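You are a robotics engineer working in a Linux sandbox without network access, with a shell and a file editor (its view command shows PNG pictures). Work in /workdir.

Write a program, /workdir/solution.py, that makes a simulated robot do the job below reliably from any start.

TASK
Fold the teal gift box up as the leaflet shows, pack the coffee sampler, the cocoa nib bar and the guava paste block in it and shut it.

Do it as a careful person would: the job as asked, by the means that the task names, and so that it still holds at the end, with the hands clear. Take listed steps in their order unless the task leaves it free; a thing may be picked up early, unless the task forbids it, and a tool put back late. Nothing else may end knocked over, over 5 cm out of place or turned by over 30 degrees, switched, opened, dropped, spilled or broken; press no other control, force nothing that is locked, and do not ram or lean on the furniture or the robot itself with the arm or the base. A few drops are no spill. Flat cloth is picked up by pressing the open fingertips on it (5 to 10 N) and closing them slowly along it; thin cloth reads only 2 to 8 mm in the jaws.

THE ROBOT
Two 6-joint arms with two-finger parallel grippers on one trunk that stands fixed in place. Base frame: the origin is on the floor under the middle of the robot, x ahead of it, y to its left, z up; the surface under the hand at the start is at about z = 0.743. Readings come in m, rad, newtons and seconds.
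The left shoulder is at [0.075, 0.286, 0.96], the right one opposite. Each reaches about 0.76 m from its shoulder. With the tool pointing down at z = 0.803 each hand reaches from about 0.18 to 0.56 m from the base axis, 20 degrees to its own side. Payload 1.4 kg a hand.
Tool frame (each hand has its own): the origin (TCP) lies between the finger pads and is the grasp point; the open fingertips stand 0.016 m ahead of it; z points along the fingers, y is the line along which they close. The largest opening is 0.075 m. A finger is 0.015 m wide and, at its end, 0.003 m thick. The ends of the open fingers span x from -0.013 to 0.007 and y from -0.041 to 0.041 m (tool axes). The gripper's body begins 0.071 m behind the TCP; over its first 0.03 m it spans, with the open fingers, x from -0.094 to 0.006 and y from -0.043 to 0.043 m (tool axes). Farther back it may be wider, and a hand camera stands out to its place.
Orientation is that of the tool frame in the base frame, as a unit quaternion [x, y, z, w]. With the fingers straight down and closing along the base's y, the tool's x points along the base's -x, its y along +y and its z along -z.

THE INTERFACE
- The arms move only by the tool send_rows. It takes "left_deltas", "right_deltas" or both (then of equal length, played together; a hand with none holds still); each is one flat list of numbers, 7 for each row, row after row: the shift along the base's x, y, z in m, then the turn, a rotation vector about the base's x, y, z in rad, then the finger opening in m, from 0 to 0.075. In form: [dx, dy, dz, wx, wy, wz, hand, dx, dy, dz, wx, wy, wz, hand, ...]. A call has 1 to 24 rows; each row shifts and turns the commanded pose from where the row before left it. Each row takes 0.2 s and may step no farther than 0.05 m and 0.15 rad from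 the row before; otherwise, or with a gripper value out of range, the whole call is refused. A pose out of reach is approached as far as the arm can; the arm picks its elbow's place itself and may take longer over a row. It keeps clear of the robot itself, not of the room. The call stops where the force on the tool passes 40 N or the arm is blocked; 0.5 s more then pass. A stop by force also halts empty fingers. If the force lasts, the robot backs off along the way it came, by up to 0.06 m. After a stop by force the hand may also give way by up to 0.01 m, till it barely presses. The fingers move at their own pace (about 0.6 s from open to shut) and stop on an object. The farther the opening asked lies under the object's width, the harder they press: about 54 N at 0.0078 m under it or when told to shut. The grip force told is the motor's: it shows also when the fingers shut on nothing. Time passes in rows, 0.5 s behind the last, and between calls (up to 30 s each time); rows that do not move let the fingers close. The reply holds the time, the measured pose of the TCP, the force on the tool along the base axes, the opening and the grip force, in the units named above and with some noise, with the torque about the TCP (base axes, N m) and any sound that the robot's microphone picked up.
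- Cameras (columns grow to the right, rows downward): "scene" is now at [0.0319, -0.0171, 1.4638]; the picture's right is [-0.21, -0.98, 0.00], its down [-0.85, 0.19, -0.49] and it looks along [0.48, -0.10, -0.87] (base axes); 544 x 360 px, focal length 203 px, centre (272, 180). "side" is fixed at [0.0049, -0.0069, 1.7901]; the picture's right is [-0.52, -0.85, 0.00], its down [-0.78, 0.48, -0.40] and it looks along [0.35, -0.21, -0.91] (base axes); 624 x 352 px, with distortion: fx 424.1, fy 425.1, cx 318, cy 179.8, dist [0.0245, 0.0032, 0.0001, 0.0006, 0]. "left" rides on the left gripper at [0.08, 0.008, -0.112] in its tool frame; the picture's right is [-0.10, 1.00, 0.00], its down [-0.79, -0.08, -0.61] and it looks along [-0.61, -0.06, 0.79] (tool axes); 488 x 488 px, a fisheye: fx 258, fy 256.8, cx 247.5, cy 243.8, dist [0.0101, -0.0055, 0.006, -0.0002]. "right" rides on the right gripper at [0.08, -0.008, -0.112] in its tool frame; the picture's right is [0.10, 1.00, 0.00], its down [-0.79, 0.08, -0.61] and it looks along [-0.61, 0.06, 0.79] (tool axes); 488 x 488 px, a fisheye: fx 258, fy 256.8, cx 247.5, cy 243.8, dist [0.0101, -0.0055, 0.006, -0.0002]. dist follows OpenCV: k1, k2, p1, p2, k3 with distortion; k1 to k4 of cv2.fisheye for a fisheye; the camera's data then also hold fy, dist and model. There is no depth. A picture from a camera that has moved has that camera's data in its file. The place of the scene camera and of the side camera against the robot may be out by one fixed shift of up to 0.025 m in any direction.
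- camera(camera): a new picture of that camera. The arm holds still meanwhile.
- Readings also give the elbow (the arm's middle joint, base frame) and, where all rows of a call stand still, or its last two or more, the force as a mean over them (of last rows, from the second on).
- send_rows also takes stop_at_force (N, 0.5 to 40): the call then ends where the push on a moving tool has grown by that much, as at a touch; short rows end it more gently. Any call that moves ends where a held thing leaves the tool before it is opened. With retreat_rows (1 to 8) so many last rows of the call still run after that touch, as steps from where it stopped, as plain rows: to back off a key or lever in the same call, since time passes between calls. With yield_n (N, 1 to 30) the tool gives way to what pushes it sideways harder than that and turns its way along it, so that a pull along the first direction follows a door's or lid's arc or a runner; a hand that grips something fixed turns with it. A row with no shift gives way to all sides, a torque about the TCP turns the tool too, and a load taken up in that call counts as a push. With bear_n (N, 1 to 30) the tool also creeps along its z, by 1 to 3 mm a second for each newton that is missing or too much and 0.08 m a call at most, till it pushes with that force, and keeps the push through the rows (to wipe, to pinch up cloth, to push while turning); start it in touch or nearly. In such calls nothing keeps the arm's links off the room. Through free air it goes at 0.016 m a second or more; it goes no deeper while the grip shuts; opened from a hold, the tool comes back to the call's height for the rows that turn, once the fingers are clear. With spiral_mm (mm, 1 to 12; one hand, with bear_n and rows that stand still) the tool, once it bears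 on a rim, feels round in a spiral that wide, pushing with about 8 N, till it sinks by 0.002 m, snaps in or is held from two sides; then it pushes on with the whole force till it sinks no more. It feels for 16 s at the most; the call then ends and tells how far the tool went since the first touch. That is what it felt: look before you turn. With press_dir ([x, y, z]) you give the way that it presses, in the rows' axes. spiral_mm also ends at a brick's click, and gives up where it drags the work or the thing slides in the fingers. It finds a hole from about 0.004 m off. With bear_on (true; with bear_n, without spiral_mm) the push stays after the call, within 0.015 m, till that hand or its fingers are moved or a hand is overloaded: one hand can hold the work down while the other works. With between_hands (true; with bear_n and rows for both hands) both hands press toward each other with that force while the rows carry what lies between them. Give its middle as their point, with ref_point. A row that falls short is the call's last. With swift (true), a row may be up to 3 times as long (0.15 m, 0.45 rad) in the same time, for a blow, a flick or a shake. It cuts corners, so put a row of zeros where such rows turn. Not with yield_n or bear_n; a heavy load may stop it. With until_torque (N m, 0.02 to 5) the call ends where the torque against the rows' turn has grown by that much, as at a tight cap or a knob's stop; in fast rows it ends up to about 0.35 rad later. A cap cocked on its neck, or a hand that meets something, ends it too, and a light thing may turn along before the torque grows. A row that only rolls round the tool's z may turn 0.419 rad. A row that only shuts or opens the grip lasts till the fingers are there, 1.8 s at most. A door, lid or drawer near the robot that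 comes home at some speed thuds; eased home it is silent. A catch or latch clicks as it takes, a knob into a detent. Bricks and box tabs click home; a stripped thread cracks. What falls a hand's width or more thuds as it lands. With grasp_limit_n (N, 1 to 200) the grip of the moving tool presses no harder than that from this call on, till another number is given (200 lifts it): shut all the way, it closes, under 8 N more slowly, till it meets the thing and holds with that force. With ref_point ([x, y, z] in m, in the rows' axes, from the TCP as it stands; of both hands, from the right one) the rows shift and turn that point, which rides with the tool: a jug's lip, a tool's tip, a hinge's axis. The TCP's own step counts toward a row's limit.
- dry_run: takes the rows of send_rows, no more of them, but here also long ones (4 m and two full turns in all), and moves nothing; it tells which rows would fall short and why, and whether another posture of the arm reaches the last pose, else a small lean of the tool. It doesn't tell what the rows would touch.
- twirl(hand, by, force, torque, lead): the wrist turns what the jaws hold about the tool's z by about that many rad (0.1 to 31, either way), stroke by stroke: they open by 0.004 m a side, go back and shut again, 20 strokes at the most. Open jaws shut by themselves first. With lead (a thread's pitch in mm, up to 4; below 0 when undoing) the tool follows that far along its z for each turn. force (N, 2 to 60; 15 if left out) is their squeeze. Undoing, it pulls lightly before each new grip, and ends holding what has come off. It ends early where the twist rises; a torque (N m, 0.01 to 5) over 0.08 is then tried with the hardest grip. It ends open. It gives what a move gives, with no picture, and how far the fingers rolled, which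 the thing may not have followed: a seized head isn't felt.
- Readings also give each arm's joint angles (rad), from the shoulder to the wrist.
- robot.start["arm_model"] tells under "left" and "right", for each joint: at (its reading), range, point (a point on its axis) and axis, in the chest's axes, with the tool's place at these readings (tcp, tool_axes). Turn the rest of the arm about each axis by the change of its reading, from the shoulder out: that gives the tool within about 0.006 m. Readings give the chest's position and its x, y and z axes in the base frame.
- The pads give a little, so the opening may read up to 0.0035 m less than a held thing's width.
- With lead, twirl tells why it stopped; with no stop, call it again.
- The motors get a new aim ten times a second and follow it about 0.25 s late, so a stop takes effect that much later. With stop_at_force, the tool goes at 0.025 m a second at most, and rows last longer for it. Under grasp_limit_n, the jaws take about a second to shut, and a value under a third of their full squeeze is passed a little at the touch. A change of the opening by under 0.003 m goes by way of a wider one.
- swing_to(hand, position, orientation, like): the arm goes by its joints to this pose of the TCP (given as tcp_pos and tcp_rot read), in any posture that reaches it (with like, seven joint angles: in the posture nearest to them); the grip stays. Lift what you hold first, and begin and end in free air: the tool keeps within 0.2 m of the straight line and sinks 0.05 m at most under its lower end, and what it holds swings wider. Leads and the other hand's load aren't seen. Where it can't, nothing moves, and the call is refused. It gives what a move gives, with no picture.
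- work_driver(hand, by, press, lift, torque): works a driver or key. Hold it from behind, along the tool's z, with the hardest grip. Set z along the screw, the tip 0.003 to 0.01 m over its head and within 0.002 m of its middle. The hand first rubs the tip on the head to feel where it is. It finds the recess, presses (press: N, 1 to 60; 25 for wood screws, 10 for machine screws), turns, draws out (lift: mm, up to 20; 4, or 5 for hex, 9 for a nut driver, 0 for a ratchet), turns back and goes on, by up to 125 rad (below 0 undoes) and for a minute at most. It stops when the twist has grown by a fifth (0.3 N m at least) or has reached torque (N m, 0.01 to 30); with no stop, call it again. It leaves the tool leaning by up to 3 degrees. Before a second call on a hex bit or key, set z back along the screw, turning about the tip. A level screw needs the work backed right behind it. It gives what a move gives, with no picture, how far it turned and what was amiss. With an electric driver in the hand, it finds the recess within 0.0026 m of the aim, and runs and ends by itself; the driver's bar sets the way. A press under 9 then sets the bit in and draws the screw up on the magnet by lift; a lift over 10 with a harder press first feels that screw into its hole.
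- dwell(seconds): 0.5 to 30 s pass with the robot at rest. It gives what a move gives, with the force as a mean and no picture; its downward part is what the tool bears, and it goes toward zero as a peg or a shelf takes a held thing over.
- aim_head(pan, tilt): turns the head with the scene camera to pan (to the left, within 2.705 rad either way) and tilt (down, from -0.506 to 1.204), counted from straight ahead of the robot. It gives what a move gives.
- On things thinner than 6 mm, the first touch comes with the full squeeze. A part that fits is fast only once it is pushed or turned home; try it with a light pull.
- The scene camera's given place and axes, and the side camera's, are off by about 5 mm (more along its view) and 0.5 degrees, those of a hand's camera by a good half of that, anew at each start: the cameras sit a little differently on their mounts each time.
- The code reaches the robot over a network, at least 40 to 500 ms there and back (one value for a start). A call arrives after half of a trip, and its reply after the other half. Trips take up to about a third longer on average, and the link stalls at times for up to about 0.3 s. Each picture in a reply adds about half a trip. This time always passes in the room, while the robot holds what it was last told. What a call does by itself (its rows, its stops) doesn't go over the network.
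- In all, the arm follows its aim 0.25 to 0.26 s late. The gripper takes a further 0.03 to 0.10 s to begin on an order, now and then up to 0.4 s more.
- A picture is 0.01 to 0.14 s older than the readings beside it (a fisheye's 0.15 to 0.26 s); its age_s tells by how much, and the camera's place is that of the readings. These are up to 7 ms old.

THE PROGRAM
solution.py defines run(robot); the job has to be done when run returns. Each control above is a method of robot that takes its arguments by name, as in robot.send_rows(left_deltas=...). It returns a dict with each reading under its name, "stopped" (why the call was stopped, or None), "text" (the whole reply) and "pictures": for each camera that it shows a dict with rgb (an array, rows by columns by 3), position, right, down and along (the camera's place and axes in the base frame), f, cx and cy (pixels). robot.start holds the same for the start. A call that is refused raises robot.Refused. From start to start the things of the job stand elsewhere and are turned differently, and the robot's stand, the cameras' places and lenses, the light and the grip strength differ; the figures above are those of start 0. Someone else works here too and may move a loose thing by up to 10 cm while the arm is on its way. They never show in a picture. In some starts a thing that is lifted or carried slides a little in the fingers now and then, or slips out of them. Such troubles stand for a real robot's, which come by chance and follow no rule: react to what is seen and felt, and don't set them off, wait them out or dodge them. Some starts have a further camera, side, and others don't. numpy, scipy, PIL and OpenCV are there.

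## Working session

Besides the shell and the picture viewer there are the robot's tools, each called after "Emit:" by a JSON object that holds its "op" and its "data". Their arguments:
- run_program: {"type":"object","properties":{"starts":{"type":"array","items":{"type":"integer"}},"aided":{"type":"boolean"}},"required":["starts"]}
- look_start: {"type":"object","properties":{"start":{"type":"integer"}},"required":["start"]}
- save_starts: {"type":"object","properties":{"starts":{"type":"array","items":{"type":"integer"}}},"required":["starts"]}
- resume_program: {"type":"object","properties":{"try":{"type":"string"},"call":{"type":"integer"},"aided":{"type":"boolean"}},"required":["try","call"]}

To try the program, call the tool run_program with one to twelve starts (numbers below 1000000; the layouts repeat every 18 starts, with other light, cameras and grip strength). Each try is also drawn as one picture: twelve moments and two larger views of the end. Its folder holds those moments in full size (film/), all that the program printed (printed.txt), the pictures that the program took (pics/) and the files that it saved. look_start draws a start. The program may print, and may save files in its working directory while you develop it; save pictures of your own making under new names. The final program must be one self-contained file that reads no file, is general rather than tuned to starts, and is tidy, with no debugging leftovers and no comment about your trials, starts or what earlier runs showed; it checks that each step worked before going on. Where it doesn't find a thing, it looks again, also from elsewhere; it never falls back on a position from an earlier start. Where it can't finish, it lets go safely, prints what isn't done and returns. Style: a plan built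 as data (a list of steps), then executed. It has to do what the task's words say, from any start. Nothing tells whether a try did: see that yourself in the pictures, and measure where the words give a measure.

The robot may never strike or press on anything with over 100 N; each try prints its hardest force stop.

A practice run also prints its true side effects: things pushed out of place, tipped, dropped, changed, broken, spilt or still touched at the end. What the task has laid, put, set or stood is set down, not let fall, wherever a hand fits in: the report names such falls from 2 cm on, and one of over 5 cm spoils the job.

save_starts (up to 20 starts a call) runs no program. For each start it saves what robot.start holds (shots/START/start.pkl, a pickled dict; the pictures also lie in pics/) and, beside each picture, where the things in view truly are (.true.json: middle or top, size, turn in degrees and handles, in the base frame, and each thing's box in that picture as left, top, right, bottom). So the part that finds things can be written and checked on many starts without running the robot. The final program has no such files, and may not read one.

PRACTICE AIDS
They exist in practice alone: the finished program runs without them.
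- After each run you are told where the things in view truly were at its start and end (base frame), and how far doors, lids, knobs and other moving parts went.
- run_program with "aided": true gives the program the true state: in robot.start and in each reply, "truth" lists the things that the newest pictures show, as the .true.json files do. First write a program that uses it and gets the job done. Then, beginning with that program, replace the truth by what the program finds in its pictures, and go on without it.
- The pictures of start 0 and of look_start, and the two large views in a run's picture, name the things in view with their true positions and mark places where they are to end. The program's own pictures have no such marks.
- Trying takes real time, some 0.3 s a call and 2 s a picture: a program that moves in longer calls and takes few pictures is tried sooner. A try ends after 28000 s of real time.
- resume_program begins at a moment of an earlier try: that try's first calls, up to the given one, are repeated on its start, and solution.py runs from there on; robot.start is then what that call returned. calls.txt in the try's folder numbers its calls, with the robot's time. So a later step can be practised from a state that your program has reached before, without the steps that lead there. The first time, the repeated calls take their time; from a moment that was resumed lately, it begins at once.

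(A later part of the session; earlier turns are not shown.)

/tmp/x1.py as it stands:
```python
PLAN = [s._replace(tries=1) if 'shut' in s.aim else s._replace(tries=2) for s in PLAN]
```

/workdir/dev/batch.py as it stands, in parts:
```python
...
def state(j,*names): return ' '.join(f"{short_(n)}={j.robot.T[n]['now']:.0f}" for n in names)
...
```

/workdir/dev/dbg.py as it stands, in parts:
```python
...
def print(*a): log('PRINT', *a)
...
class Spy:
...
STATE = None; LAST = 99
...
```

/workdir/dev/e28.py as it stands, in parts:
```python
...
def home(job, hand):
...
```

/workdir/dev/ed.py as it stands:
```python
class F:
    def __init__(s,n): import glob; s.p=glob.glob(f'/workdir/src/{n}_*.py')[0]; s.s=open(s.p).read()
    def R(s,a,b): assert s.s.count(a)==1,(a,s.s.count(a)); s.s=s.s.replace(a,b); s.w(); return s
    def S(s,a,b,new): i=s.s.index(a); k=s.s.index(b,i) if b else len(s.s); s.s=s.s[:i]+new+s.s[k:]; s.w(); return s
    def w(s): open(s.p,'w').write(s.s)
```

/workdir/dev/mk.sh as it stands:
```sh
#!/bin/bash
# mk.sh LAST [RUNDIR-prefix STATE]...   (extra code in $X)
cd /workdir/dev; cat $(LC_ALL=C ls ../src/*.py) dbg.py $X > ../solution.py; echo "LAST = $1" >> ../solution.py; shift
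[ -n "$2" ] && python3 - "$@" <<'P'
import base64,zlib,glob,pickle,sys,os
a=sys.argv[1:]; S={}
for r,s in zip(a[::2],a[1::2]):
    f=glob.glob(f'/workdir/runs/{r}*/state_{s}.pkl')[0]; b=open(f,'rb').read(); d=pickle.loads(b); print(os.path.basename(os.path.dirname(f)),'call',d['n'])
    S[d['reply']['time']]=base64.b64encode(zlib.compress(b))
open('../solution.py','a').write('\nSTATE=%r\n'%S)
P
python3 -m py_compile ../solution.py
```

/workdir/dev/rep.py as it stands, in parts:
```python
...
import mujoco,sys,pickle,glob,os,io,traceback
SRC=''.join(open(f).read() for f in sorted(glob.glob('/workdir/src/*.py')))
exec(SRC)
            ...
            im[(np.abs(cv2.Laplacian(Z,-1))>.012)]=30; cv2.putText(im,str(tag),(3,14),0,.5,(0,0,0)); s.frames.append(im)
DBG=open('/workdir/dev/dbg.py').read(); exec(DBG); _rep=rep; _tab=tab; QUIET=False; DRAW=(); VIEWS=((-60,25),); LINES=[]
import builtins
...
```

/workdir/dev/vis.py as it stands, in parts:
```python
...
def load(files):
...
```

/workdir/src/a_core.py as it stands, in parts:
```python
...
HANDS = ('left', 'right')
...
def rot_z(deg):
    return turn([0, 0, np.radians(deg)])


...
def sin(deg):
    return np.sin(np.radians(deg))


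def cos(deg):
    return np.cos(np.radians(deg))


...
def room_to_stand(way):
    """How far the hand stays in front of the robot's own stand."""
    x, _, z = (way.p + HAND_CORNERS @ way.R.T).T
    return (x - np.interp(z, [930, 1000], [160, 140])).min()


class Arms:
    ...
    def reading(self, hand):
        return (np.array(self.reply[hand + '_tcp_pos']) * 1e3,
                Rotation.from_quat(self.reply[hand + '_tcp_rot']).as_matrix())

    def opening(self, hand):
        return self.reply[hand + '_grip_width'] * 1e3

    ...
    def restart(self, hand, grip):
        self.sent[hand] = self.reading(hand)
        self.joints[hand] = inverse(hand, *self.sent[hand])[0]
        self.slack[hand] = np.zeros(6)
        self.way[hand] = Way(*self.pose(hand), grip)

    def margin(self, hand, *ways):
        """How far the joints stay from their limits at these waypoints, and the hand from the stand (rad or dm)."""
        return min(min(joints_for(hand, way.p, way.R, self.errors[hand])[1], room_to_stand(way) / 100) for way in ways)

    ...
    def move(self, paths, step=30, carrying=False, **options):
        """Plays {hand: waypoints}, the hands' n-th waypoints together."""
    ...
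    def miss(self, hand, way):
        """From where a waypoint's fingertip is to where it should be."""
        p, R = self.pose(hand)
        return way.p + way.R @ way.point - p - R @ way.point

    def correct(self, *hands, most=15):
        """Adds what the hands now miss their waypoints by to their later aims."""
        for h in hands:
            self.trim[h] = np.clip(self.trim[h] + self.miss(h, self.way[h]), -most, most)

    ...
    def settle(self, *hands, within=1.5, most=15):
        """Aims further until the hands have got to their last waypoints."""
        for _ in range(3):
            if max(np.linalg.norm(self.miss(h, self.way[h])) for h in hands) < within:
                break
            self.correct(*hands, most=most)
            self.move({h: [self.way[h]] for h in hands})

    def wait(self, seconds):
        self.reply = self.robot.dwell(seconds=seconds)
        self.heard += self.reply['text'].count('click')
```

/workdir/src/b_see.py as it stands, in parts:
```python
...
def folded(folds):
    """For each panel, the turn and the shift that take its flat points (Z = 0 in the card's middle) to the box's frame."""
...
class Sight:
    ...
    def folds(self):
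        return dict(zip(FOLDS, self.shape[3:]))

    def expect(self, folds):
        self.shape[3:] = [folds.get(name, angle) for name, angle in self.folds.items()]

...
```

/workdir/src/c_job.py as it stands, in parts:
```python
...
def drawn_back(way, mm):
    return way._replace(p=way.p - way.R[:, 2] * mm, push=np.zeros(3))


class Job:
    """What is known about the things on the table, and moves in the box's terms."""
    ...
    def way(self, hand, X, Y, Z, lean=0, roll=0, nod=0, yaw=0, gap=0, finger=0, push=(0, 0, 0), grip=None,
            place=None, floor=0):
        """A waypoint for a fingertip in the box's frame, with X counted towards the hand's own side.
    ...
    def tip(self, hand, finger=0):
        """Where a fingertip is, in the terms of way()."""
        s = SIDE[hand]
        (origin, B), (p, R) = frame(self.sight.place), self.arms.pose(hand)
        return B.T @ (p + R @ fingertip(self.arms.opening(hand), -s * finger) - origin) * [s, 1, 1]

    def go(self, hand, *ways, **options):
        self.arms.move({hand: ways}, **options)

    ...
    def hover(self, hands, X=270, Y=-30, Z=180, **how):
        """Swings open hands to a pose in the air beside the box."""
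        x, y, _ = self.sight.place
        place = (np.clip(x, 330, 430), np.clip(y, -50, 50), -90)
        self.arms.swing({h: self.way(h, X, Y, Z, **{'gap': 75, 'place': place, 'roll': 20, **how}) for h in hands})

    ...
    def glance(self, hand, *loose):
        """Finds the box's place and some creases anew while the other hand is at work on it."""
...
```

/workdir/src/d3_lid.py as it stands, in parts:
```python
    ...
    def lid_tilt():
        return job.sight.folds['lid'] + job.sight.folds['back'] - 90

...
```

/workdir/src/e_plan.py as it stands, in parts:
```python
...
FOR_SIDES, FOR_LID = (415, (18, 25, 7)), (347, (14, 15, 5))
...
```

```bash
cd /workdir/dev; cat > dry.py <<'P'
"""dry.py STATE 'code': runs a step against a perfect robot to check reach and syntax."""
import sys,pickle,glob,os,numpy as np
SRC=''.join(open(f).read() for f in sorted(glob.glob('/workdir/src/*.py')))+open('/workdir/dev/dbg.py').read()
exec(SRC)
import builtins
def log(*a): builtins.print(*a)
st=pickle.load(open(sys.argv[1],'rb'))
class Rb:
    Refused=RuntimeError
    def __init__(s): s.start=dict(st['reply']); s.r=dict(s.start); s.r['text']=''; s.r['stopped']=None; s.r['truth']=[]
    def send_rows(s,**k):
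        s.r=dict(s.r)
        for h in HANDS:
            if h+'_deltas' in k:
                D=np.reshape(k[h+'_deltas'],(-1,7)); p=np.array(s.r[h+'_tcp_pos']); q=Rotation.from_quat(s.r[h+'_tcp_rot'])
                assert len(D)<=24
                for d in D:
                    assert np.linalg.norm(d[:3])<=.05 and np.linalg.norm(d[3:6])<=.15,d
                    p=p+d[:3]; q=Rotation.from_rotvec(d[3:6])*q
                s.r[h+'_tcp_pos']=list(p); s.r[h+'_tcp_rot']=list(q.as_quat()); s.r[h+'_grip_width']=max(d[6],MINW); n=len(D)
        s.r['time']+=.2*n+.7
        return s.r
    def dwell(s,seconds): s.r['time']+=seconds; return s.r
    def aim_head(s,**k): return s.r
MINW=0.003
spy=Spy(Rb()); j=job=Job(spy); spy.job=j
j.__dict__.update(st['job']); j.sight.state[:]=st['state']; j.sight.spread=st['spread']
for h in HANDS: j.arms.restart(h,75)
Job.glance=lambda *a,**k:True
def snap(*a): pass
def rep(j,tag='',hand=None,finger=0):
    if hand: log(' ',tag,hand,j.tip(hand,finger).round(),'margin',round(j.arms.margin(hand,j.arms.way[hand]),2),'stand',round(room_to_stand(j.arms.way[hand])))
t0=spy.rb.r['time']
exec(sys.argv[2]); log('took',spy.rb.r['time']-t0,'s',spy.n,'calls')
P
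python3 dry.py ../runs/068_start27/state_26a.pkl "j.sight.place[:]=[347,0,-90]; shut(j)"; python3 dry.py ../runs/068_start27/state_26a.pkl "j.sight.place[:]=[333,10,-94]; shut(j)" | tail -5;  python3 dry.py ../runs/068_start27/state_26a.pkl "j.sight.place[:]=[375,10,-90]; shut(j)"
```

```text
  nipped right [  1.  42. 146.] margin 0.42 stand 223
  lid15 [ 7. -2.  2.] right [ -2.   7. 156.] margin 0.8 stand 192
  lid30 [8. 6. 5.] right [  6. -16. 137.] margin 1.0 stand 148
  lid45 [7. 7. 8.] right [  7. -32. 112.] margin 0.73 stand 87
  lid55 [ 4.  5. 11.] right [  5. -37.  94.] margin 0.5 stand 50
  lid48 [-3.  1.  3.] right [  1. -25. 108.] margin 0.57 stand 57
  lid60 [ 7. 10. 20.] right [ 10. -42.  70.] margin 0.08 stand 8
  margin right -0.03 [295. -13. 829.] [ 0.94  0.2   2.68 -0.69  1.53 -0.77] ['go:746', 'lower:1533', 'shut:1554']
  lid45 [6. 7. 9.] right [  8. -31. 112.] margin 0.69 stand 69
  lid55 [ 4.  7. 15.] right [  7. -36.  89.] margin 0.31 stand 31
  lid48 [-3.  2.  4.] right [  2. -25. 107.] margin 0.38 stand 38
  lid60 [ 6. 10. 18.] right [ 10. -40.  72.] margin 0.1 stand 10
  margin right -0.21 [281.  -0. 829.] [ 1.05  0.21  2.64 -0.65  1.67 -0.67] ['go:746', 'lower:1533', 'shut:1554']
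  nipped right [  1.  43. 143.] margin 0.3 stand 251
  lid15 [ 7. -2.  3.] right [ -2.   7. 155.] margin 0.73 stand 220
  lid30 [8. 6. 5.] right [  6. -16. 137.] margin 0.99 stand 176
  lid45 [8. 7. 9.] right [  7. -33. 112.] margin 0.85 stand 115
  lid55 [ 4.  4. 12.] right [  4. -37.  93.] margin 0.66 stand 78
  lid48 [-3.  0.  4.] right [  0. -25. 107.] margin 0.72 stand 85
  lid60 [ 8. 10. 22.] right [ 10. -43.  68.] margin 0.36 stand 36
  lid73 [ 4. 10. 22.] right [ 10. -42.  45.] margin 0.06 stand 6
  low [19. 24. 25.] right [ -1. -37.  54.] margin 0.06 stand 6
  off right [  2. -27.  91.] margin 0.87 stand 104
  pressed right [ 65. -78.  10.] margin 0.87 stand 101
took 46.000000000000455 s 21 callsTraceback (most recent call last):
  File "/workdir/dev/dry.py", line 34, in <module>
    exec(sys.argv[2]); log('took',spy.rb.r['time']-t0,'s',spy.n,'calls')
    ~~~~^^^^^^^^^^^^^
  File "<string>", line 1, in <module>
  File "<string>", line 1554, in shut
  File "<string>", line 1533, in lower
  File "<string>", line 746, in go
  File "<string>", line 250, in move
Trouble: the right hand cannot reach
Traceback (most recent call last):
  File "/workdir/dev/dry.py", line 34, in <module>
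    exec(sys.argv[2]); log('took',spy.rb.r['time']-t0,'s',spy.n,'calls')
    ~~~~^^^^^^^^^^^^^
  File "<string>", line 1, in <module>
  File "<string>", line 1554, in shut
  File "<string>", line 1533, in lower
  File "<string>", line 746, in go
  File "<string>", line 250, in move
Trouble: the right hand cannot reach
```

```bash
cd /workdir/dev; python3 - <<'P'
from ed import F
F('d3').R("nod = max(tilt - 90 + tuck / 2, -20)","nod = np.clip(tilt - 90 + tuck / 2, -20, 42)")
F('e').R("['lid', 'tuck'], FOR_LID)]","['lid', 'tuck'], FOR_SHUTTING)]").R("FOR_SIDES, FOR_LID = (415, (18, 25, 7)), (347, (14, 15, 5))","FOR_SIDES, FOR_LID, FOR_SHUTTING = (415, (18, 25, 7)), (347, (14, 15, 5)), (378, (14, 15, 5))")
P
for p in 364,10,-94 392,-15,-86 392,15,-94; do python3 dry.py ../runs/068_start27/state_26a.pkl "j.sight.place[:]=[$p]; shut(j)" 2>&1 | grep -E "nipped|low|margin right|Trouble|took"; done; X=/tmp/x1.py ./mk.sh 26 067_start27 26a
```

```text
  nipped right [  2.  42. 144.] margin 0.47 stand 229
  low [18. 24. 25.] right [ -1. -37.  57.] margin 0.08 stand 8
took 45.600000000000364 s 21 calls
  nipped right [ -0.  43. 146.] margin 0.11 stand 274
  low [21. 22. 25.] right [ -1. -37.  56.] margin 0.33 stand 33
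took 46.40000000000032 s 21 calls
  nipped right [  2.  43. 142.] margin 0.34 stand 257
  low [20. 23. 25.] right [ -1. -37.  54.] margin 0.23 stand 23
took 46.20000000000027 s 21 calls
067_start27 call 650
```

Emit:
{"op": "resume_program", "data": {"try": "067_start27", "call": 650, "aided": true}}

```text
start 27: the program ran to its end; ended at 1366 s after 40 calls; force stops 0; side effects: none; picture: runs/069_start27/film.png
truly, at the start (base frame, m): teal gift box middle [0.366, -0.004, 0.744], turned -89.0 degrees; coffee sampler middle [0.4, 0.327, 0.753], turned 143.0 degrees; teal gift box inside top [0.37, -0.004, 0.746], turned -89.0 degrees; cocoa nib bar middle [0.624, 0.332, 0.751], turned 88.0 degrees; guava paste block middle [0.538, -0.268, 0.751], turned -2.0 degrees; teal gift box right front ear middle [0.276, -0.128, 0.744], turned to -0.0 degrees (shut 90.0, open 0.0); teal gift box front wall middle [0.273, -0.006, 0.744], turned to 0.0 degrees (shut 90.0, open 0.0); teal gift box right outer wall middle [0.369, -0.135, 0.744], turned to 0.0 degrees (shut 90.0, open 0.0); teal gift box right wall top middle [0.369, -0.171, 0.744], turned to 0.0 degrees (shut 90.0, open 0.0); teal gift box right inner wall middle [0.37, -0.206, 0.744], turned to 0.0 degrees (shut 90.0, open 0.0); teal gift box left front ear middle [0.272, 0.117, 0.744], turned to -0.0 degrees (shut 90.0, open 0.0); teal gift box right back ear middle [0.461, -0.125, 0.744], turned to 0.0 degrees (shut 90.0, open 0.0); teal gift box back wall middle [0.461, -0.002, 0.744], turned to -0.0 degrees (shut 90.0, open 0.0); teal gift box left outer wall middle [0.364, 0.127, 0.744], turned to 0.0 degrees (shut 90.0, open 0.0); teal gift box left wall top middle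 [0.364, 0.163, 0.744], turned to 0.0 degrees (shut 90.0, open 0.0); teal gift box left back ear middle [0.457, 0.12, 0.744], turned to 0.0 degrees (shut 90.0, open 0.0)
truly, at the end (base frame, m): teal gift box middle [0.317, 0.006, 0.744], turned -90.0 degrees; coffee sampler middle [0.335, 0.058, 0.756], turned 90.0 degrees; teal gift box inside top [0.321, 0.006, 0.746], turned -90.0 degrees; cocoa nib bar middle [0.333, 0.009, 0.754], turned 87.0 degrees; guava paste block middle [0.341, -0.052, 0.754], turned -93.0 degrees; teal gift box left wall top middle [0.318, 0.102, 0.81], turned to 89.4 degrees (shut 90.0, open 0.0); teal gift box left lid wing middle [0.321, 0.091, 0.812], turned to 94.7 degrees (shut 90.0, open 0.0); teal gift box right wall top middle [0.317, -0.089, 0.81], turned to 80.3 degrees (shut 90.0, open 0.0); teal gift box right lid wing middle [0.319, -0.081, 0.812], turned to 88.5 degrees (shut 90.0, open 0.0); teal gift box left outer wall middle [0.318, 0.105, 0.777], turned to 89.6 degrees (shut 90.0, open 0.0); teal gift box left back ear middle [0.355, 0.101, 0.778], turned to 89.5 degrees (shut 90.0, open 0.0); teal gift box right outer wall middle [0.316, -0.092, 0.777], turned to 89.6 degrees (shut 90.0, open 0.0); teal gift box right inner wall middle [0.317, -0.085, 0.779], turned to 98.9 degrees (shut 90.0, open 0.0); teal gift box lid middle [0.331, 0.006, 0.834], turned to 71.3 degrees (shut 90.0, open 0.0); teal gift box tuck flap middle [0.268, 0.007, 0.831], turned to 97.9 degrees (shut 90.0, open 0.0); teal gift box back wall middle [0.382, 0.006, 0.777], turned to 84.3 degrees (shut 90.0, open 0.0)
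truly, parts that move: teal gift box right front ear turns from 90 (shut) to 0 (open) degrees: -0 at the start, -0 to -0 on the way, -0 at the end; teal gift box front wall turns from 90 (shut) to 0 (open) degrees: 0 at the start, 0 to 91 on the way, 90.8 at the end; teal gift box right outer wall turns from 90 (shut) to 0 (open) degrees: 0 at the start, 0 to 89.7 on the way, 89.6 at the end; teal gift box right wall top turns from 90 (shut) to 0 (open) degrees: 0 at the start, 0 to 80.4 on the way, 80.3 at the end; teal gift box right inner wall turns from 90 (shut) to 0 (open) degrees: 0 at the start, 0 to 98.9 on the way, 98.9 at the end; teal gift box left front ear turns from 90 (shut) to 0 (open) degrees: -0 at the start, -0 to -0 on the way, -0 at the end; teal gift box right back ear turns from 90 (shut) to 0 (open) degrees: 0 at the start, 0 to 89.5 on the way, 89.5 at the end; teal gift box back wall turns from 90 (shut) to 0 (open) degrees: -0 at the start, -0 to 91.2 on the way, 84.3 at the end
```

```bash
cd /workdir; cat runs/069_start27/log.txt | cut -c1-220
```

```text
== 26a shut the lid call 650 t=1288
-- bring [378.   0. -90.]
  656 front wall l[ 42 -61  40] g2 F[-2 -3  0] box[358   2 -96] back=87 front=91 LBE=90 LI=90 LO=90 LT=90 LW=95 RI=99 RO=90 RT=80
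 look (341, 0.86, 920) [373.  -1. -92.] err[-0.2  1.5  0.2] RT=90(80) RI=90(99)
  670 nipped r[  8  42 145] g29 F[ 3 -8 -1] box[382  -4 -92] RW=88 tuck=152
  671 lid15 [ 2. -1. 14.] r[ -1  12 145] g30 F[-3  7  0] box[360   3 -91] lid=3
  672 lid30 [2. 2. 3.] r[  2 -10 139] g30 F[-3  9  1] box[352   1 -92] lid=9
  673 lid45 [-2.  1. -5.] r[  1 -24 126] g31 F[-2  7  2] box[352   1 -92] back=91 lid=18
  674 lid55 [-3. -1. -3.] r[ -1 -31 107] g31 F[0 2 3] box[352   1 -92] lid=30
 look (110, 0.77, 428) [341.   2. -92.] err[-0.1  0.  -0. ] lid=37(30) tuck=140(152) RT=90(80) RI=90(99)
  677 lid48 [-4.  0.  1.] r[  0 -24 110] g35 F[0 3 0] box[328   3 -91] lid=25 tuck=146
  678 lid60 [-2.  0. -5.] r[  0 -33  94] g35 F[ 2  0 11] box[328   4 -91] lid=39
  679 lid73 [ -7.  -9. -13.] r[ -9 -31  82] g36 F[ 2 -1 10] box[336  11 -86] lid=50
  !681 t=1342 stopped in row 1 (right hand): the held thing left the tool; the commanded pose is now the measured one
  681 low [-2. -6. -4.] r[ -5 -35  74] g36 F[ 1 -1  1] box[336   9 -86] lid=64
  682 off r[ -6 -14 100] g61 F[ 5 -6  9] box[323   7 -89] lid=56 tuck=118
  683 pressed r[-5  6 77] g62 F[ 2  0 22] box[326   9 -90] tilt20 z0.765 back=84 lid=91 tuck=120
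 look (200, 0.92, 1001) [307.   7. -90.] err[ 0.8 -0.3 -0.5] lid=72(71) tuck=101(98) RT=90(80) RI=90(99)
EXC Trouble('it did not work in 1 tries') ['perform:1678']
end t= 1366.0
```

```bash
cd /workdir/dev; python3 - <<'P'
from ed import F
F('d3').S("def shut(job", None, '''def lid_tilt(job):
    """How far the lid leans forward from upright."""
    return job.sight.folds['lid'] + job.sight.folds['back'] - 90


def on_lid(job, panel, spot, tilt, tuck=0):
    """The Y and Z of a spot on the outer face of the lid or the tuck."""
    R, t = folded({**job.sight.folds, 'lid': tilt + 90 - job.sight.folds['back'], 'tuck': tuck})[panel]
    return (R @ [0, spot, -1.5] + t)[1:]


def lower_lid(job, hand, top=132):
    """Pinches the tuck towards the lid and lowers the lid till the tuck is inside. The box slides along at first."""
    def nip(tilt, tuck, press=0, wider=0, up=0, r=34):
        nod = np.clip(tilt - 90 + tuck / 2, -20, 42)
        Y, Z = on_lid(job, 'tuck', 246.1 + r, tilt, tuck) + rot_z(nod)[:2, :2] @ [-wider / 2, up + 4]
        span = (r * sin(tuck) - 1.5 * cos(tuck) + 1.5) / cos(tilt - nod)
        return job.way(hand, 0, Y, Z, lean=42, roll=90, nod=nod, finger=-1, gap=span + wider, push=(0, 0, -press))

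    now, first = job.sight.folds['tuck'], np.clip(lid_tilt(job), -3, 58)
    firm = np.interp(first, [10, 40], [1, 0.1])
    job.go(hand, job.way(hand, 170, 25, 225, lean=42, roll=90, grip=60), nip(first, now, 0, 20, 24))
    job.arms.settle(hand)
    job.go(hand, nip(first, now, 0, 20, 2), nip(first, 95, 3 * firm, 8), nip(first, 108, 5 * firm, 2), nip(first, 122, 6 * firm), step=8)
    job.arms.correct(hand)
    job.go(hand, nip(first, 128, 6 * firm), *[nip(first, top, 6 * firm)] * 3, step=8)
    rep(job, 'nipped', hand, -1)  #D
    for tilt in [tilt for tilt in (15, 30, 45, 58, 68, 73) if tilt > first]:
        job.arms.correct(hand, most=20)
        job.go(hand, nip(tilt, top, 4), step=8)
        rep(job, f'lid{tilt:.0f} {job.arms.miss(hand, job.arms.way[hand]).round()}', hand, -1)  #D
    job.arms.settle(hand, within=4, most=25)
    rep(job, f'low {job.arms.trim[hand].round()}', hand, -1)  #D
    job.sight.expect({'lid': 156 - job.sight.folds['back'], 'tuck': 140})
    job.sight.place[0] -= 25 * firm


def shut(job):
    """The right hand brings the tuck in; the left takes the lid over and presses it home."""
    def at(tilt, press=0, up=0, lean=42):
        Y, Z = on_lid(job, 'lid', 222, tilt)
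        return job.way('left', 60 + up, Y, Z + 4 + up, lean=lean, roll=90, push=(0, 0, -press))

    nipping = lid_tilt(job) < 64
    if nipping:
        job.hover(['left'], 165, -10, 170, lean=25, roll=80)
        lower_lid(job, 'right')
        job.glance('left', 'lid')
    now = np.clip(lid_tilt(job), 55, 85)
    job.sight.expect({'lid': 90, 'tuck': 91, 'back': 90})
    job.go('left', at(now, 0, 55), at(now, 0, 16))
    job.arms.settle('left', within=3)
    job.go('left', at(now), at(max(now, 70), 4), *[at(max(now, 74), 7)] * 2, step=8)
    rep(job, 'landed', 'left')  #D
    if nipping:
        loose = drawn_back(job.arms.way['right'], 0)._replace(grip=62)
        job.arms.trim['right'] *= 0.5
        job.arms.move({'right': [loose] * 3, 'left': [at(77, 8)]})
        rep(job, 'loose', 'left')  #D
        job.go('right', drawn_back(loose, 75), job.way('right', 190, -60, 170, lean=35, roll=90, nod=15, gap=62), step=15)
        rep(job, 'gone', 'left')  #D
    job.go('left', at(84, 10, 0, 30), at(90, 12, 0, 20), at(90, 16, 0, 20), step=8)
    rep(job, 'pressed', 'left')  #D
    job.arms.wait(10)
    job.go('left', at(90, 0, 4, 20), at(90, 0, 70, 20), step=15)


def is_shut(job):
    return lid_tilt(job) > 84 and job.sight.folds['tuck'] > 75
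''')
P
for p in 364,10,-94 392,-15,-86; do python3 dry.py ../runs/068_start27/state_26a.pkl "j.sight.place[:]=[$p]; shut(j)" 2>&1 | tail -9; done; X=/tmp/x1.py ./mk.sh 26 067_start27 26a
```

```text
  lid58 [ 5.  7. 16.] right [  7. -40.  84.] margin 0.51 stand 51
  lid68 [ 2.  3. 16.] right [  4. -40.  66.] margin 0.16 stand 16
  lid73 [ 1.  2. 15.] right [  3. -41.  58.] margin 0.14 stand 14
  low [14. 20. 25.] right [ -3. -40.  71.] margin 0.14 stand 14
  landed left [ 79. -50.  71.] margin 0.8 stand 115
  loose left [ 82. -54.  64.] margin 0.78 stand 114
  gone left [ 82. -54.  64.] margin 0.78 stand 114
  pressed left [ 92. -68.  39.] margin 0.97 stand 102
took 52.300000000000864 s 26 calls
  lid58 [5. 4. 7.] right [  4. -40.  93.] margin 0.6 stand 88
  lid68 [ 5.  5. 16.] right [  4. -44.  65.] margin 0.46 stand 54
  lid73 [ 2.  1. 15.] right [  1. -41.  58.] margin 0.45 stand 51
  low [18. 16. 25.] right [ -1. -37.  72.] margin 0.45 stand 51
  landed left [ 84. -49.  72.] margin 0.84 stand 126
  loose left [ 88. -53.  64.] margin 0.83 stand 124
  gone left [ 88. -53.  64.] margin 0.83 stand 124
  pressed left [ 99. -64.  38.] margin 1.03 stand 123
took 52.50000000000091 s 26 calls
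067_start27 call 650
```

Emit:
{"op": "resume_program", "data": {"try": "067_start27", "call": 650, "aided": true}}

```text
start 27: the program ran to its end; ended at 1370 s after 41 calls; force stops 0; side effects: none; picture: runs/070_start27/film.png
truly, at the start (base frame, m): teal gift box middle [0.366, -0.004, 0.744], turned -89.0 degrees; coffee sampler middle [0.4, 0.327, 0.753], turned 143.0 degrees; teal gift box inside top [0.37, -0.004, 0.746], turned -89.0 degrees; cocoa nib bar middle [0.624, 0.332, 0.751], turned 88.0 degrees; guava paste block middle [0.538, -0.268, 0.751], turned -2.0 degrees; teal gift box right front ear middle [0.276, -0.128, 0.744], turned to -0.0 degrees (shut 90.0, open 0.0); teal gift box front wall middle [0.273, -0.006, 0.744], turned to 0.0 degrees (shut 90.0, open 0.0); teal gift box right outer wall middle [0.369, -0.135, 0.744], turned to 0.0 degrees (shut 90.0, open 0.0); teal gift box right wall top middle [0.369, -0.171, 0.744], turned to 0.0 degrees (shut 90.0, open 0.0); teal gift box right inner wall middle [0.37, -0.206, 0.744], turned to 0.0 degrees (shut 90.0, open 0.0); teal gift box left front ear middle [0.272, 0.117, 0.744], turned to -0.0 degrees (shut 90.0, open 0.0); teal gift box right back ear middle [0.461, -0.125, 0.744], turned to 0.0 degrees (shut 90.0, open 0.0); teal gift box back wall middle [0.461, -0.002, 0.744], turned to -0.0 degrees (shut 90.0, open 0.0); teal gift box left outer wall middle [0.364, 0.127, 0.744], turned to 0.0 degrees (shut 90.0, open 0.0); teal gift box left wall top middle [0.364, 0.163, 0.744], turned to 0.0 degrees (shut 90.0, open 0.0); teal gift box left back ear middle [0.457, 0.12, 0.744], turned to 0.0 degrees (shut 90.0, open 0.0)
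truly, at the end (base frame, m): teal gift box middle [0.367, 0.002, 0.744], turned -87.0 degrees; coffee sampler middle [0.368, 0.052, 0.756], turned 93.0 degrees; teal gift box inside top [0.371, 0.002, 0.746], turned -87.0 degrees; cocoa nib bar middle [0.378, 0.005, 0.754], turned 91.0 degrees; guava paste block middle [0.378, -0.054, 0.754], turned -89.0 degrees; teal gift box left wall top middle [0.362, 0.097, 0.81], turned to 89.4 degrees (shut 90.0, open 0.0); teal gift box right wall top middle [0.372, -0.094, 0.81], turned to 80.3 degrees (shut 90.0, open 0.0); teal gift box left outer wall middle [0.362, 0.1, 0.777], turned to 89.6 degrees (shut 90.0, open 0.0); teal gift box right outer wall middle [0.372, -0.097, 0.777], turned to 89.7 degrees (shut 90.0, open 0.0); teal gift box right lid wing middle [0.371, -0.086, 0.785], turned to 89.0 degrees (shut 90.0, open 0.0); teal gift box right inner wall middle [0.372, -0.09, 0.779], turned to 98.9 degrees (shut 90.0, open 0.0); teal gift box left inner wall middle [0.362, 0.093, 0.778], turned to 90.0 degrees (shut 90.0, open 0.0); teal gift box left lid wing middle [0.362, 0.086, 0.786], turned to 94.6 degrees (shut 90.0, open 0.0); teal gift box lid middle [0.367, 0.002, 0.81], turned to 88.7 degrees (shut 90.0, open 0.0); teal gift box tuck flap middle [0.308, -0.002, 0.781], turned to 91.0 degrees (shut 90.0, open 0.0); teal gift box front wall middle [0.305, -0.002, 0.777], turned to 89.2 degrees (shut 90.0, open 0.0)
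truly, parts that move: teal gift box right front ear turns from 90 (shut) to 0 (open) degrees: -0 at the start, -0 to -0 on the way, -0 at the end; teal gift box front wall turns from 90 (shut) to 0 (open) degrees: 0 at the start, 0 to 91.2 on the way, 89.2 at the end; teal gift box right outer wall turns from 90 (shut) to 0 (open) degrees: 0 at the start, 0 to 89.7 on the way, 89.7 at the end; teal gift box right wall top turns from 90 (shut) to 0 (open) degrees: 0 at the start, 0 to 80.3 on the way, 80.3 at the end; teal gift box right inner wall turns from 90 (shut) to 0 (open) degrees: 0 at the start, 0 to 99 on the way, 98.9 at the end; teal gift box left front ear turns from 90 (shut) to 0 (open) degrees: -0 at the start, -0 to -0 on the way, -0 at the end; teal gift box right back ear turns from 90 (shut) to 0 (open) degrees: 0 at the start, 0 to 89.5 on the way, 89.5 at the end; teal gift box back wall turns from 90 (shut) to 0 (open) degrees: -0 at the start, -0 to 91.2 on the way, 91.2 at the end
```

```bash
cd /workdir; cat runs/070_start27/log.txt | cut -c1-220
```

```text
== 26a shut the lid call 650 t=1288
-- bring [378.   0. -90.]
  656 front wall l[ 42 -60  39] g2 F[-1 -1  1] box[359   2 -96] back=87 front=91 LBE=90 LI=90 LO=90 LT=90 LW=95 RI=99 RO=90 RT=80
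 look (344, 0.84, 914) [376.  -2. -91.] err[-0.2  1.3 -0.4] RT=90(80) RI=90(99)
  669 nipped r[  4  41 160] g30 F[-1  4  5] box[386  -4 -92] RW=88 tuck=141
  670 lid15 [-2.  1.  3.] r[  1  16 155] g30 F[-2  7  1] box[374  -2 -91] lid=5
  671 lid30 [-1.  0. -3.] r[  0  -8 145] g31 F[-2  6  2] box[370  -1 -91] back=91 lid=14
  672 lid45 [-1.  0. -9.] r[  0 -24 129] g30 F[-1  3  5] box[370  -1 -91] lid=28 tuck=144
  673 lid58 [ 3. -1.  3.] r[ -1 -39  96] g30 F[0 0 7] box[370  -1 -91] lid=52 tuck=148
  674 lid68 [ 4. -0.  4.] r[  0 -43  78] g31 F[1 0 8] box[370  -1 -91] lid=66
  675 lid73 [3. 1. 3.] r[  1 -45  68] g36 F[ 1 -1  7] box[373  -1 -90] lid=71 tuck=142
  676 low [10.  5. 12.] r[  0 -41  73] g31 F[ 0 -2  1] box[372   0 -91] tuck=150
 look (96, 0.85, 431) [357.   2. -93.] err[-4.8  0.4 -2. ] lid=76(70) tuck=140(148) RT=90(80) RI=90(99)
  681 landed l[ 64 -31  97] g0 F[-2  0 12] box[371  -4 -89] 
  682 loose l[ 66 -37  83] g0 F[0 2 8] box[370  -1 -88] lid=81 tuck=139
  683 gone l[ 70 -41  77] g0 F[0 1 5] box[368   0 -87] lid=85 tuck=100
  684 pressed l[ 73 -45  63] g0 F[-1  0 15] box[367   2 -87] lid=91 tuck=92
 look (174, 0.87, 932) [356.   3. -87.] err[-0.6 -0.5 -0.1] back=92(91) lid=88(89) tuck=86(91) RT=90(80) RI=90(99)
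FINISHED
end t= 1369.6
```

```bash
cd /workdir/dev; ./mk.sh 26; tail -3 ../solution.py; grep -c "" ../solution.py; nproc
```

```text
        log('EXC', repr(e)[:150], [f'{f.name}:{f.lineno}' for f in traceback.extract_tb(e.__traceback__)][1:])
    log('end t=', j.robot.last['time'])
LAST = 26
1785
2
```

Emit:
{"op": "run_program", "data": {"starts": [36,37,38,39,41,44,46,47,48,49,50,51], "aided": true}}

```text
start 36: the program ran to its end; ended at 1503 s after 727 calls; force stops 0; side effects: none; picture: runs/071_start36/film.png
truly, at the start (base frame, m): teal gift box middle [0.292, -0.061, 0.744], turned -117.0 degrees; coffee sampler middle [0.227, 0.172, 0.753], turned 57.0 degrees; teal gift box inside top [0.295, -0.063, 0.746], turned -117.0 degrees; cocoa nib bar middle [0.474, 0.234, 0.751], turned -112.0 degrees; guava paste block middle [0.447, -0.566, 0.751], turned -110.0 degrees; teal gift box left outer wall middle [0.352, 0.056, 0.744], turned to 0.0 degrees (shut 90.0, open 0.0); teal gift box left wall top middle [0.368, 0.088, 0.744], turned to 0.0 degrees (shut 90.0, open 0.0); teal gift box left front ear middle [0.265, 0.09, 0.744], turned to -0.0 degrees (shut 90.0, open 0.0); teal gift box left inner wall middle [0.384, 0.119, 0.744], turned to 0.0 degrees (shut 90.0, open 0.0); teal gift box left back ear middle [0.43, 0.006, 0.744], turned to 0.0 degrees (shut 90.0, open 0.0); teal gift box front wall middle [0.208, -0.018, 0.744], turned to 0.0 degrees (shut 90.0, open 0.0); teal gift box right outer wall middle [0.232, -0.177, 0.744], turned to 0.0 degrees (shut 90.0, open 0.0); teal gift box right back ear middle [0.318, -0.212, 0.744], turned to 0.0 degrees (shut 90.0, open 0.0); teal gift box back wall middle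 [0.376, -0.104, 0.744], turned to -0.0 degrees (shut 90.0, open 0.0); teal gift box right wall top middle [0.216, -0.209, 0.744], turned to 0.0 degrees (shut 90.0, open 0.0); teal gift box right inner wall middle [0.2, -0.241, 0.744], turned to 0.0 degrees (shut 90.0, open 0.0)
truly, at the end (base frame, m): teal gift box middle [0.356, 0.007, 0.744], turned -80.0 degrees; coffee sampler middle [0.351, 0.06, 0.756], turned 100.0 degrees; teal gift box inside top [0.36, 0.008, 0.746], turned -80.0 degrees; cocoa nib bar middle [0.364, 0.011, 0.754], turned -88.0 degrees; guava paste block middle [0.37, -0.046, 0.754], turned -85.0 degrees; teal gift box left wall top middle [0.341, 0.101, 0.81], turned to 90.4 degrees (shut 90.0, open 0.0); teal gift box left outer wall middle [0.34, 0.105, 0.777], turned to 89.6 degrees (shut 90.0, open 0.0); teal gift box right wall top middle [0.372, -0.086, 0.81], turned to 81.6 degrees (shut 90.0, open 0.0); teal gift box left back ear middle [0.374, 0.107, 0.775], turned to 89.6 degrees (shut 90.0, open 0.0); teal gift box left inner wall middle [0.341, 0.098, 0.777], turned to 89.0 degrees (shut 90.0, open 0.0); teal gift box left lid wing middle [0.342, 0.091, 0.784], turned to 94.3 degrees (shut 90.0, open 0.0); teal gift box left front ear middle [0.307, 0.096, 0.776], turned to 89.5 degrees (shut 90.0, open 0.0); teal gift box right outer wall middle [0.373, -0.09, 0.777], turned to 89.6 degrees (shut 90.0, open 0.0); teal gift box right inner wall middle [0.372, -0.083, 0.778], turned to 97.7 degrees (shut 90.0, open 0.0); teal gift box right lid wing middle [0.37, -0.077, 0.784], turned to 93.3 degrees (shut 90.0, open 0.0); teal gift box right back ear middle [0.405, -0.081, 0.775], turned to 89.6 degrees (shut 90.0, open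 0.0)
truly, parts that move: teal gift box left outer wall turns from 90 (shut) to 0 (open) degrees: 0 at the start, -0.1 to 90.7 on the way, 89.6 at the end; teal gift box left wall top turns from 90 (shut) to 0 (open) degrees: 0 at the start, -0.8 to 98.3 on the way, 90.4 at the end; teal gift box left front ear turns from 90 (shut) to 0 (open) degrees: -0 at the start, -18 to 167.5 on the way, 89.5 at the end; teal gift box left inner wall turns from 90 (shut) to 0 (open) degrees: 0 at the start, 0 to 109.1 on the way, 89 at the end; teal gift box left back ear turns from 90 (shut) to 0 (open) degrees: 0 at the start, -3.2 to 160.5 on the way, 89.6 at the end; teal gift box front wall turns from 90 (shut) to 0 (open) degrees: 0 at the start, 0 to 144.3 on the way, 89.2 at the end; teal gift box right outer wall turns from 90 (shut) to 0 (open) degrees: 0 at the start, -1.5 to 90.9 on the way, 89.6 at the end; teal gift box right back ear turns from 90 (shut) to 0 (open) degrees: 0 at the start, -3 to 152.8 on the way, 89.6 at the end

start 37: the program ran to its end; ended at 1289 s after 647 calls; force stops 1, the hardest at 40 N; side effects: none; picture: runs/071_start37/film.png
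truly, at the start (base frame, m): teal gift box middle [0.248, 0.086, 0.744], turned -88.0 degrees; coffee sampler middle [0.475, 0.316, 0.753], turned 89.0 degrees; teal gift box inside top [0.252, 0.086, 0.746], turned -88.0 degrees; cocoa nib bar middle [0.464, 0.45, 0.751], turned -178.0 degrees; guava paste block middle [0.45, -0.203, 0.751], turned 27.0 degrees; teal gift box right outer wall middle [0.253, -0.045, 0.744], turned to 0.0 degrees (shut 90.0, open 0.0); teal gift box right wall top middle [0.254, -0.081, 0.744], turned to 0.0 degrees (shut 90.0, open 0.0); teal gift box right back ear middle [0.345, -0.033, 0.744], turned to 0.0 degrees (shut 90.0, open 0.0); teal gift box right inner wall middle [0.255, -0.116, 0.744], turned to 0.0 degrees (shut 90.0, open 0.0); teal gift box right front ear middle [0.16, -0.04, 0.744], turned to -0.0 degrees (shut 90.0, open 0.0); teal gift box back wall middle [0.342, 0.089, 0.744], turned to -0.0 degrees (shut 90.0, open 0.0); teal gift box right lid wing middle [0.439, -0.019, 0.744], turned to 0.0 degrees (shut 90.0, open 0.0); teal gift box front wall middle [0.155, 0.083, 0.744], turned to 0.0 degrees (shut 90.0, open 0.0); teal gift box lid middle [0.435, 0.092, 0.744], turned to -0.0 degrees (shut 90.0, open 0.0); teal gift box left outer wall middle [0.244, 0.217, 0.744], turned to 0.0 degrees (shut 90.0, open 0.0); teal gift box left back ear middle [0.337, 0.211, 0.744], turned to 0.0 degrees (shut 90.0, open 0.0)
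truly, at the end (base frame, m): teal gift box middle [0.425, -0.001, 0.744], turned -88.0 degrees; coffee sampler middle [0.359, 0.376, 0.753], turned 89.0 degrees; teal gift box inside top [0.429, -0.001, 0.746], turned -88.0 degrees; cocoa nib bar middle [0.464, 0.45, 0.751], turned -178.0 degrees; guava paste block middle [0.417, -0.376, 0.751], turned 90.0 degrees; teal gift box left inner wall middle [0.419, 0.173, 0.812], turned to 26.2 degrees (shut 90.0, open 0.0); teal gift box left wall top middle [0.419, 0.155, 0.782], turned to 0.9 degrees (shut 90.0, open 0.0); teal gift box left lid wing middle [0.48, 0.113, 0.87], turned to 0.9 degrees (shut 90.0, open 0.0); teal gift box right lid wing middle [0.489, -0.11, 0.87], turned to -0.8 degrees (shut 90.0, open 0.0); teal gift box right wall top middle [0.429, -0.096, 0.809], turned to 90.8 degrees (shut 90.0, open 0.0); teal gift box left outer wall middle [0.421, 0.125, 0.763], turned to 33.6 degrees (shut 90.0, open 0.0); teal gift box right outer wall middle [0.429, -0.099, 0.777], turned to 89.6 degrees (shut 90.0, open 0.0); teal gift box right front ear middle [0.395, -0.097, 0.776], turned to 89.6 degrees (shut 90.0, open 0.0); teal gift box left front ear middle [0.388, 0.094, 0.776], turned to 86.9 degrees (shut 90.0, open 0.0); teal gift box left back ear middle [0.455, 0.097, 0.775], turned to 87.1 degrees (shut 90.0, open 0.0); teal gift box right inner wall middle [0.429, -0.092, 0.777], turned to 88.5 degrees (shut 90.0, open 0.0)
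truly, parts that move: teal gift box right outer wall turns from 90 (shut) to 0 (open) degrees: 0 at the start, -5.8 to 90.8 on the way, 89.6 at the end; teal gift box right wall top turns from 90 (shut) to 0 (open) degrees: 0 at the start, -0.4 to 92.5 on the way, 90.8 at the end; teal gift box right back ear turns from 90 (shut) to 0 (open) degrees: 0 at the start, -1.9 to 154.3 on the way, 89.5 at the end; teal gift box right inner wall turns from 90 (shut) to 0 (open) degrees: 0 at the start, -0.4 to 109.5 on the way, 88.5 at the end; teal gift box right front ear turns from 90 (shut) to 0 (open) degrees: -0 at the start, -14.5 to 172 on the way, 89.6 at the end; teal gift box back wall turns from 90 (shut) to 0 (open) degrees: -0 at the start, -0 to 91.2 on the way, 91.2 at the end; teal gift box right lid wing turns from 90 (shut) to 0 (open) degrees: 0 at the start, -1.5 to 0.1 on the way, -0.8 at the end; teal gift box front wall turns from 90 (shut) to 0 (open) degrees: 0 at the start, 0 to 143.2 on the way, 90 at the end

start 38: the program ran to its end; ended at 1426 s after 674 calls; force stops 0; side effects: none; picture: runs/071_start38/film.png
truly, at the start (base frame, m): teal gift box middle [0.257, 0.012, 0.744], turned -97.0 degrees; coffee sampler middle [0.327, 0.343, 0.753], turned 140.0 degrees; teal gift box inside top [0.261, 0.012, 0.746], turned -97.0 degrees; cocoa nib bar middle [0.514, 0.262, 0.751], turned 127.0 degrees; guava paste block middle [0.522, -0.292, 0.751], turned -103.0 degrees; teal gift box left inner wall middle [0.283, 0.213, 0.744], turned to 0.0 degrees (shut 90.0, open 0.0); teal gift box left wall top middle [0.278, 0.178, 0.744], turned to 0.0 degrees (shut 90.0, open 0.0); teal gift box left back ear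 middle [0.365, 0.122, 0.744], turned to 0.0 degrees (shut 90.0, open 0.0); teal gift box right outer wall middle [0.24, -0.118, 0.744], turned to 0.0 degrees (shut 90.0, open 0.0); teal gift box left outer wall middle [0.274, 0.142, 0.744], turned to 0.0 degrees (shut 90.0, open 0.0); teal gift box right back ear middle [0.333, -0.121, 0.744], turned to 0.0 degrees (shut 90.0, open 0.0); teal gift box right wall top middle [0.236, -0.153, 0.744], turned to 0.0 degrees (shut 90.0, open 0.0); teal gift box back wall middle [0.351, 0.0, 0.744], turned to -0.0 degrees (shut 90.0, open 0.0); teal gift box right front ear middle [0.15, -0.097, 0.744], turned to -0.0 degrees (shut 90.0, open 0.0); teal gift box front wall middle [0.164, 0.024, 0.744], turned to 0.0 degrees (shut 90.0, open 0.0); teal gift box right inner wall middle [0.231, -0.188, 0.744], turned to 0.0 degrees (shut 90.0, open 0.0)
truly, at the end (base frame, m): teal gift box middle [0.384, -0.002, 0.744], turned -85.0 degrees; coffee sampler middle [0.327, 0.343, 0.753], turned 140.0 degrees; teal gift box inside top [0.388, -0.001, 0.746], turned -85.0 degrees; cocoa nib bar middle [0.426, 0.379, 0.751], turned 90.0 degrees; guava paste block middle [0.466, -0.377, 0.751], turned -90.0 degrees; teal gift box left inner wall middle [0.366, 0.194, 0.776], turned to 17.6 degrees (shut 90.0, open 0.0); teal gift box right inner wall middle [0.397, -0.139, 0.805], turned to 67.6 degrees (shut 90.0, open 0.0); teal gift box right wall top middle [0.399, -0.158, 0.778], turned to 36.2 degrees (shut 90.0, open 0.0); teal gift box left wall top middle [0.369, 0.163, 0.759], turned to 0.6 degrees (shut 90.0, open 0.0); teal gift box left outer wall middle [0.372, 0.128, 0.751], turned to 12.3 degrees (shut 90.0,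 open 0.0); teal gift box right lid wing middle [0.488, -0.103, 0.866], turned to -0.9 degrees (shut 90.0, open 0.0); teal gift box right outer wall middle [0.396, -0.128, 0.76], turned to 27.6 degrees (shut 90.0, open 0.0); teal gift box left lid wing middle [0.466, 0.118, 0.866], turned to 0.9 degrees (shut 90.0, open 0.0); teal gift box left front ear middle [0.33, 0.101, 0.78], turned to 64.3 degrees (shut 90.0, open 0.0); teal gift box right front ear middle [0.352, -0.097, 0.781], turned to 95.7 degrees (shut 90.0, open 0.0); teal gift box right back ear middle [0.438, -0.101, 0.781], turned to 69.8 degrees (shut 90.0, open 0.0)
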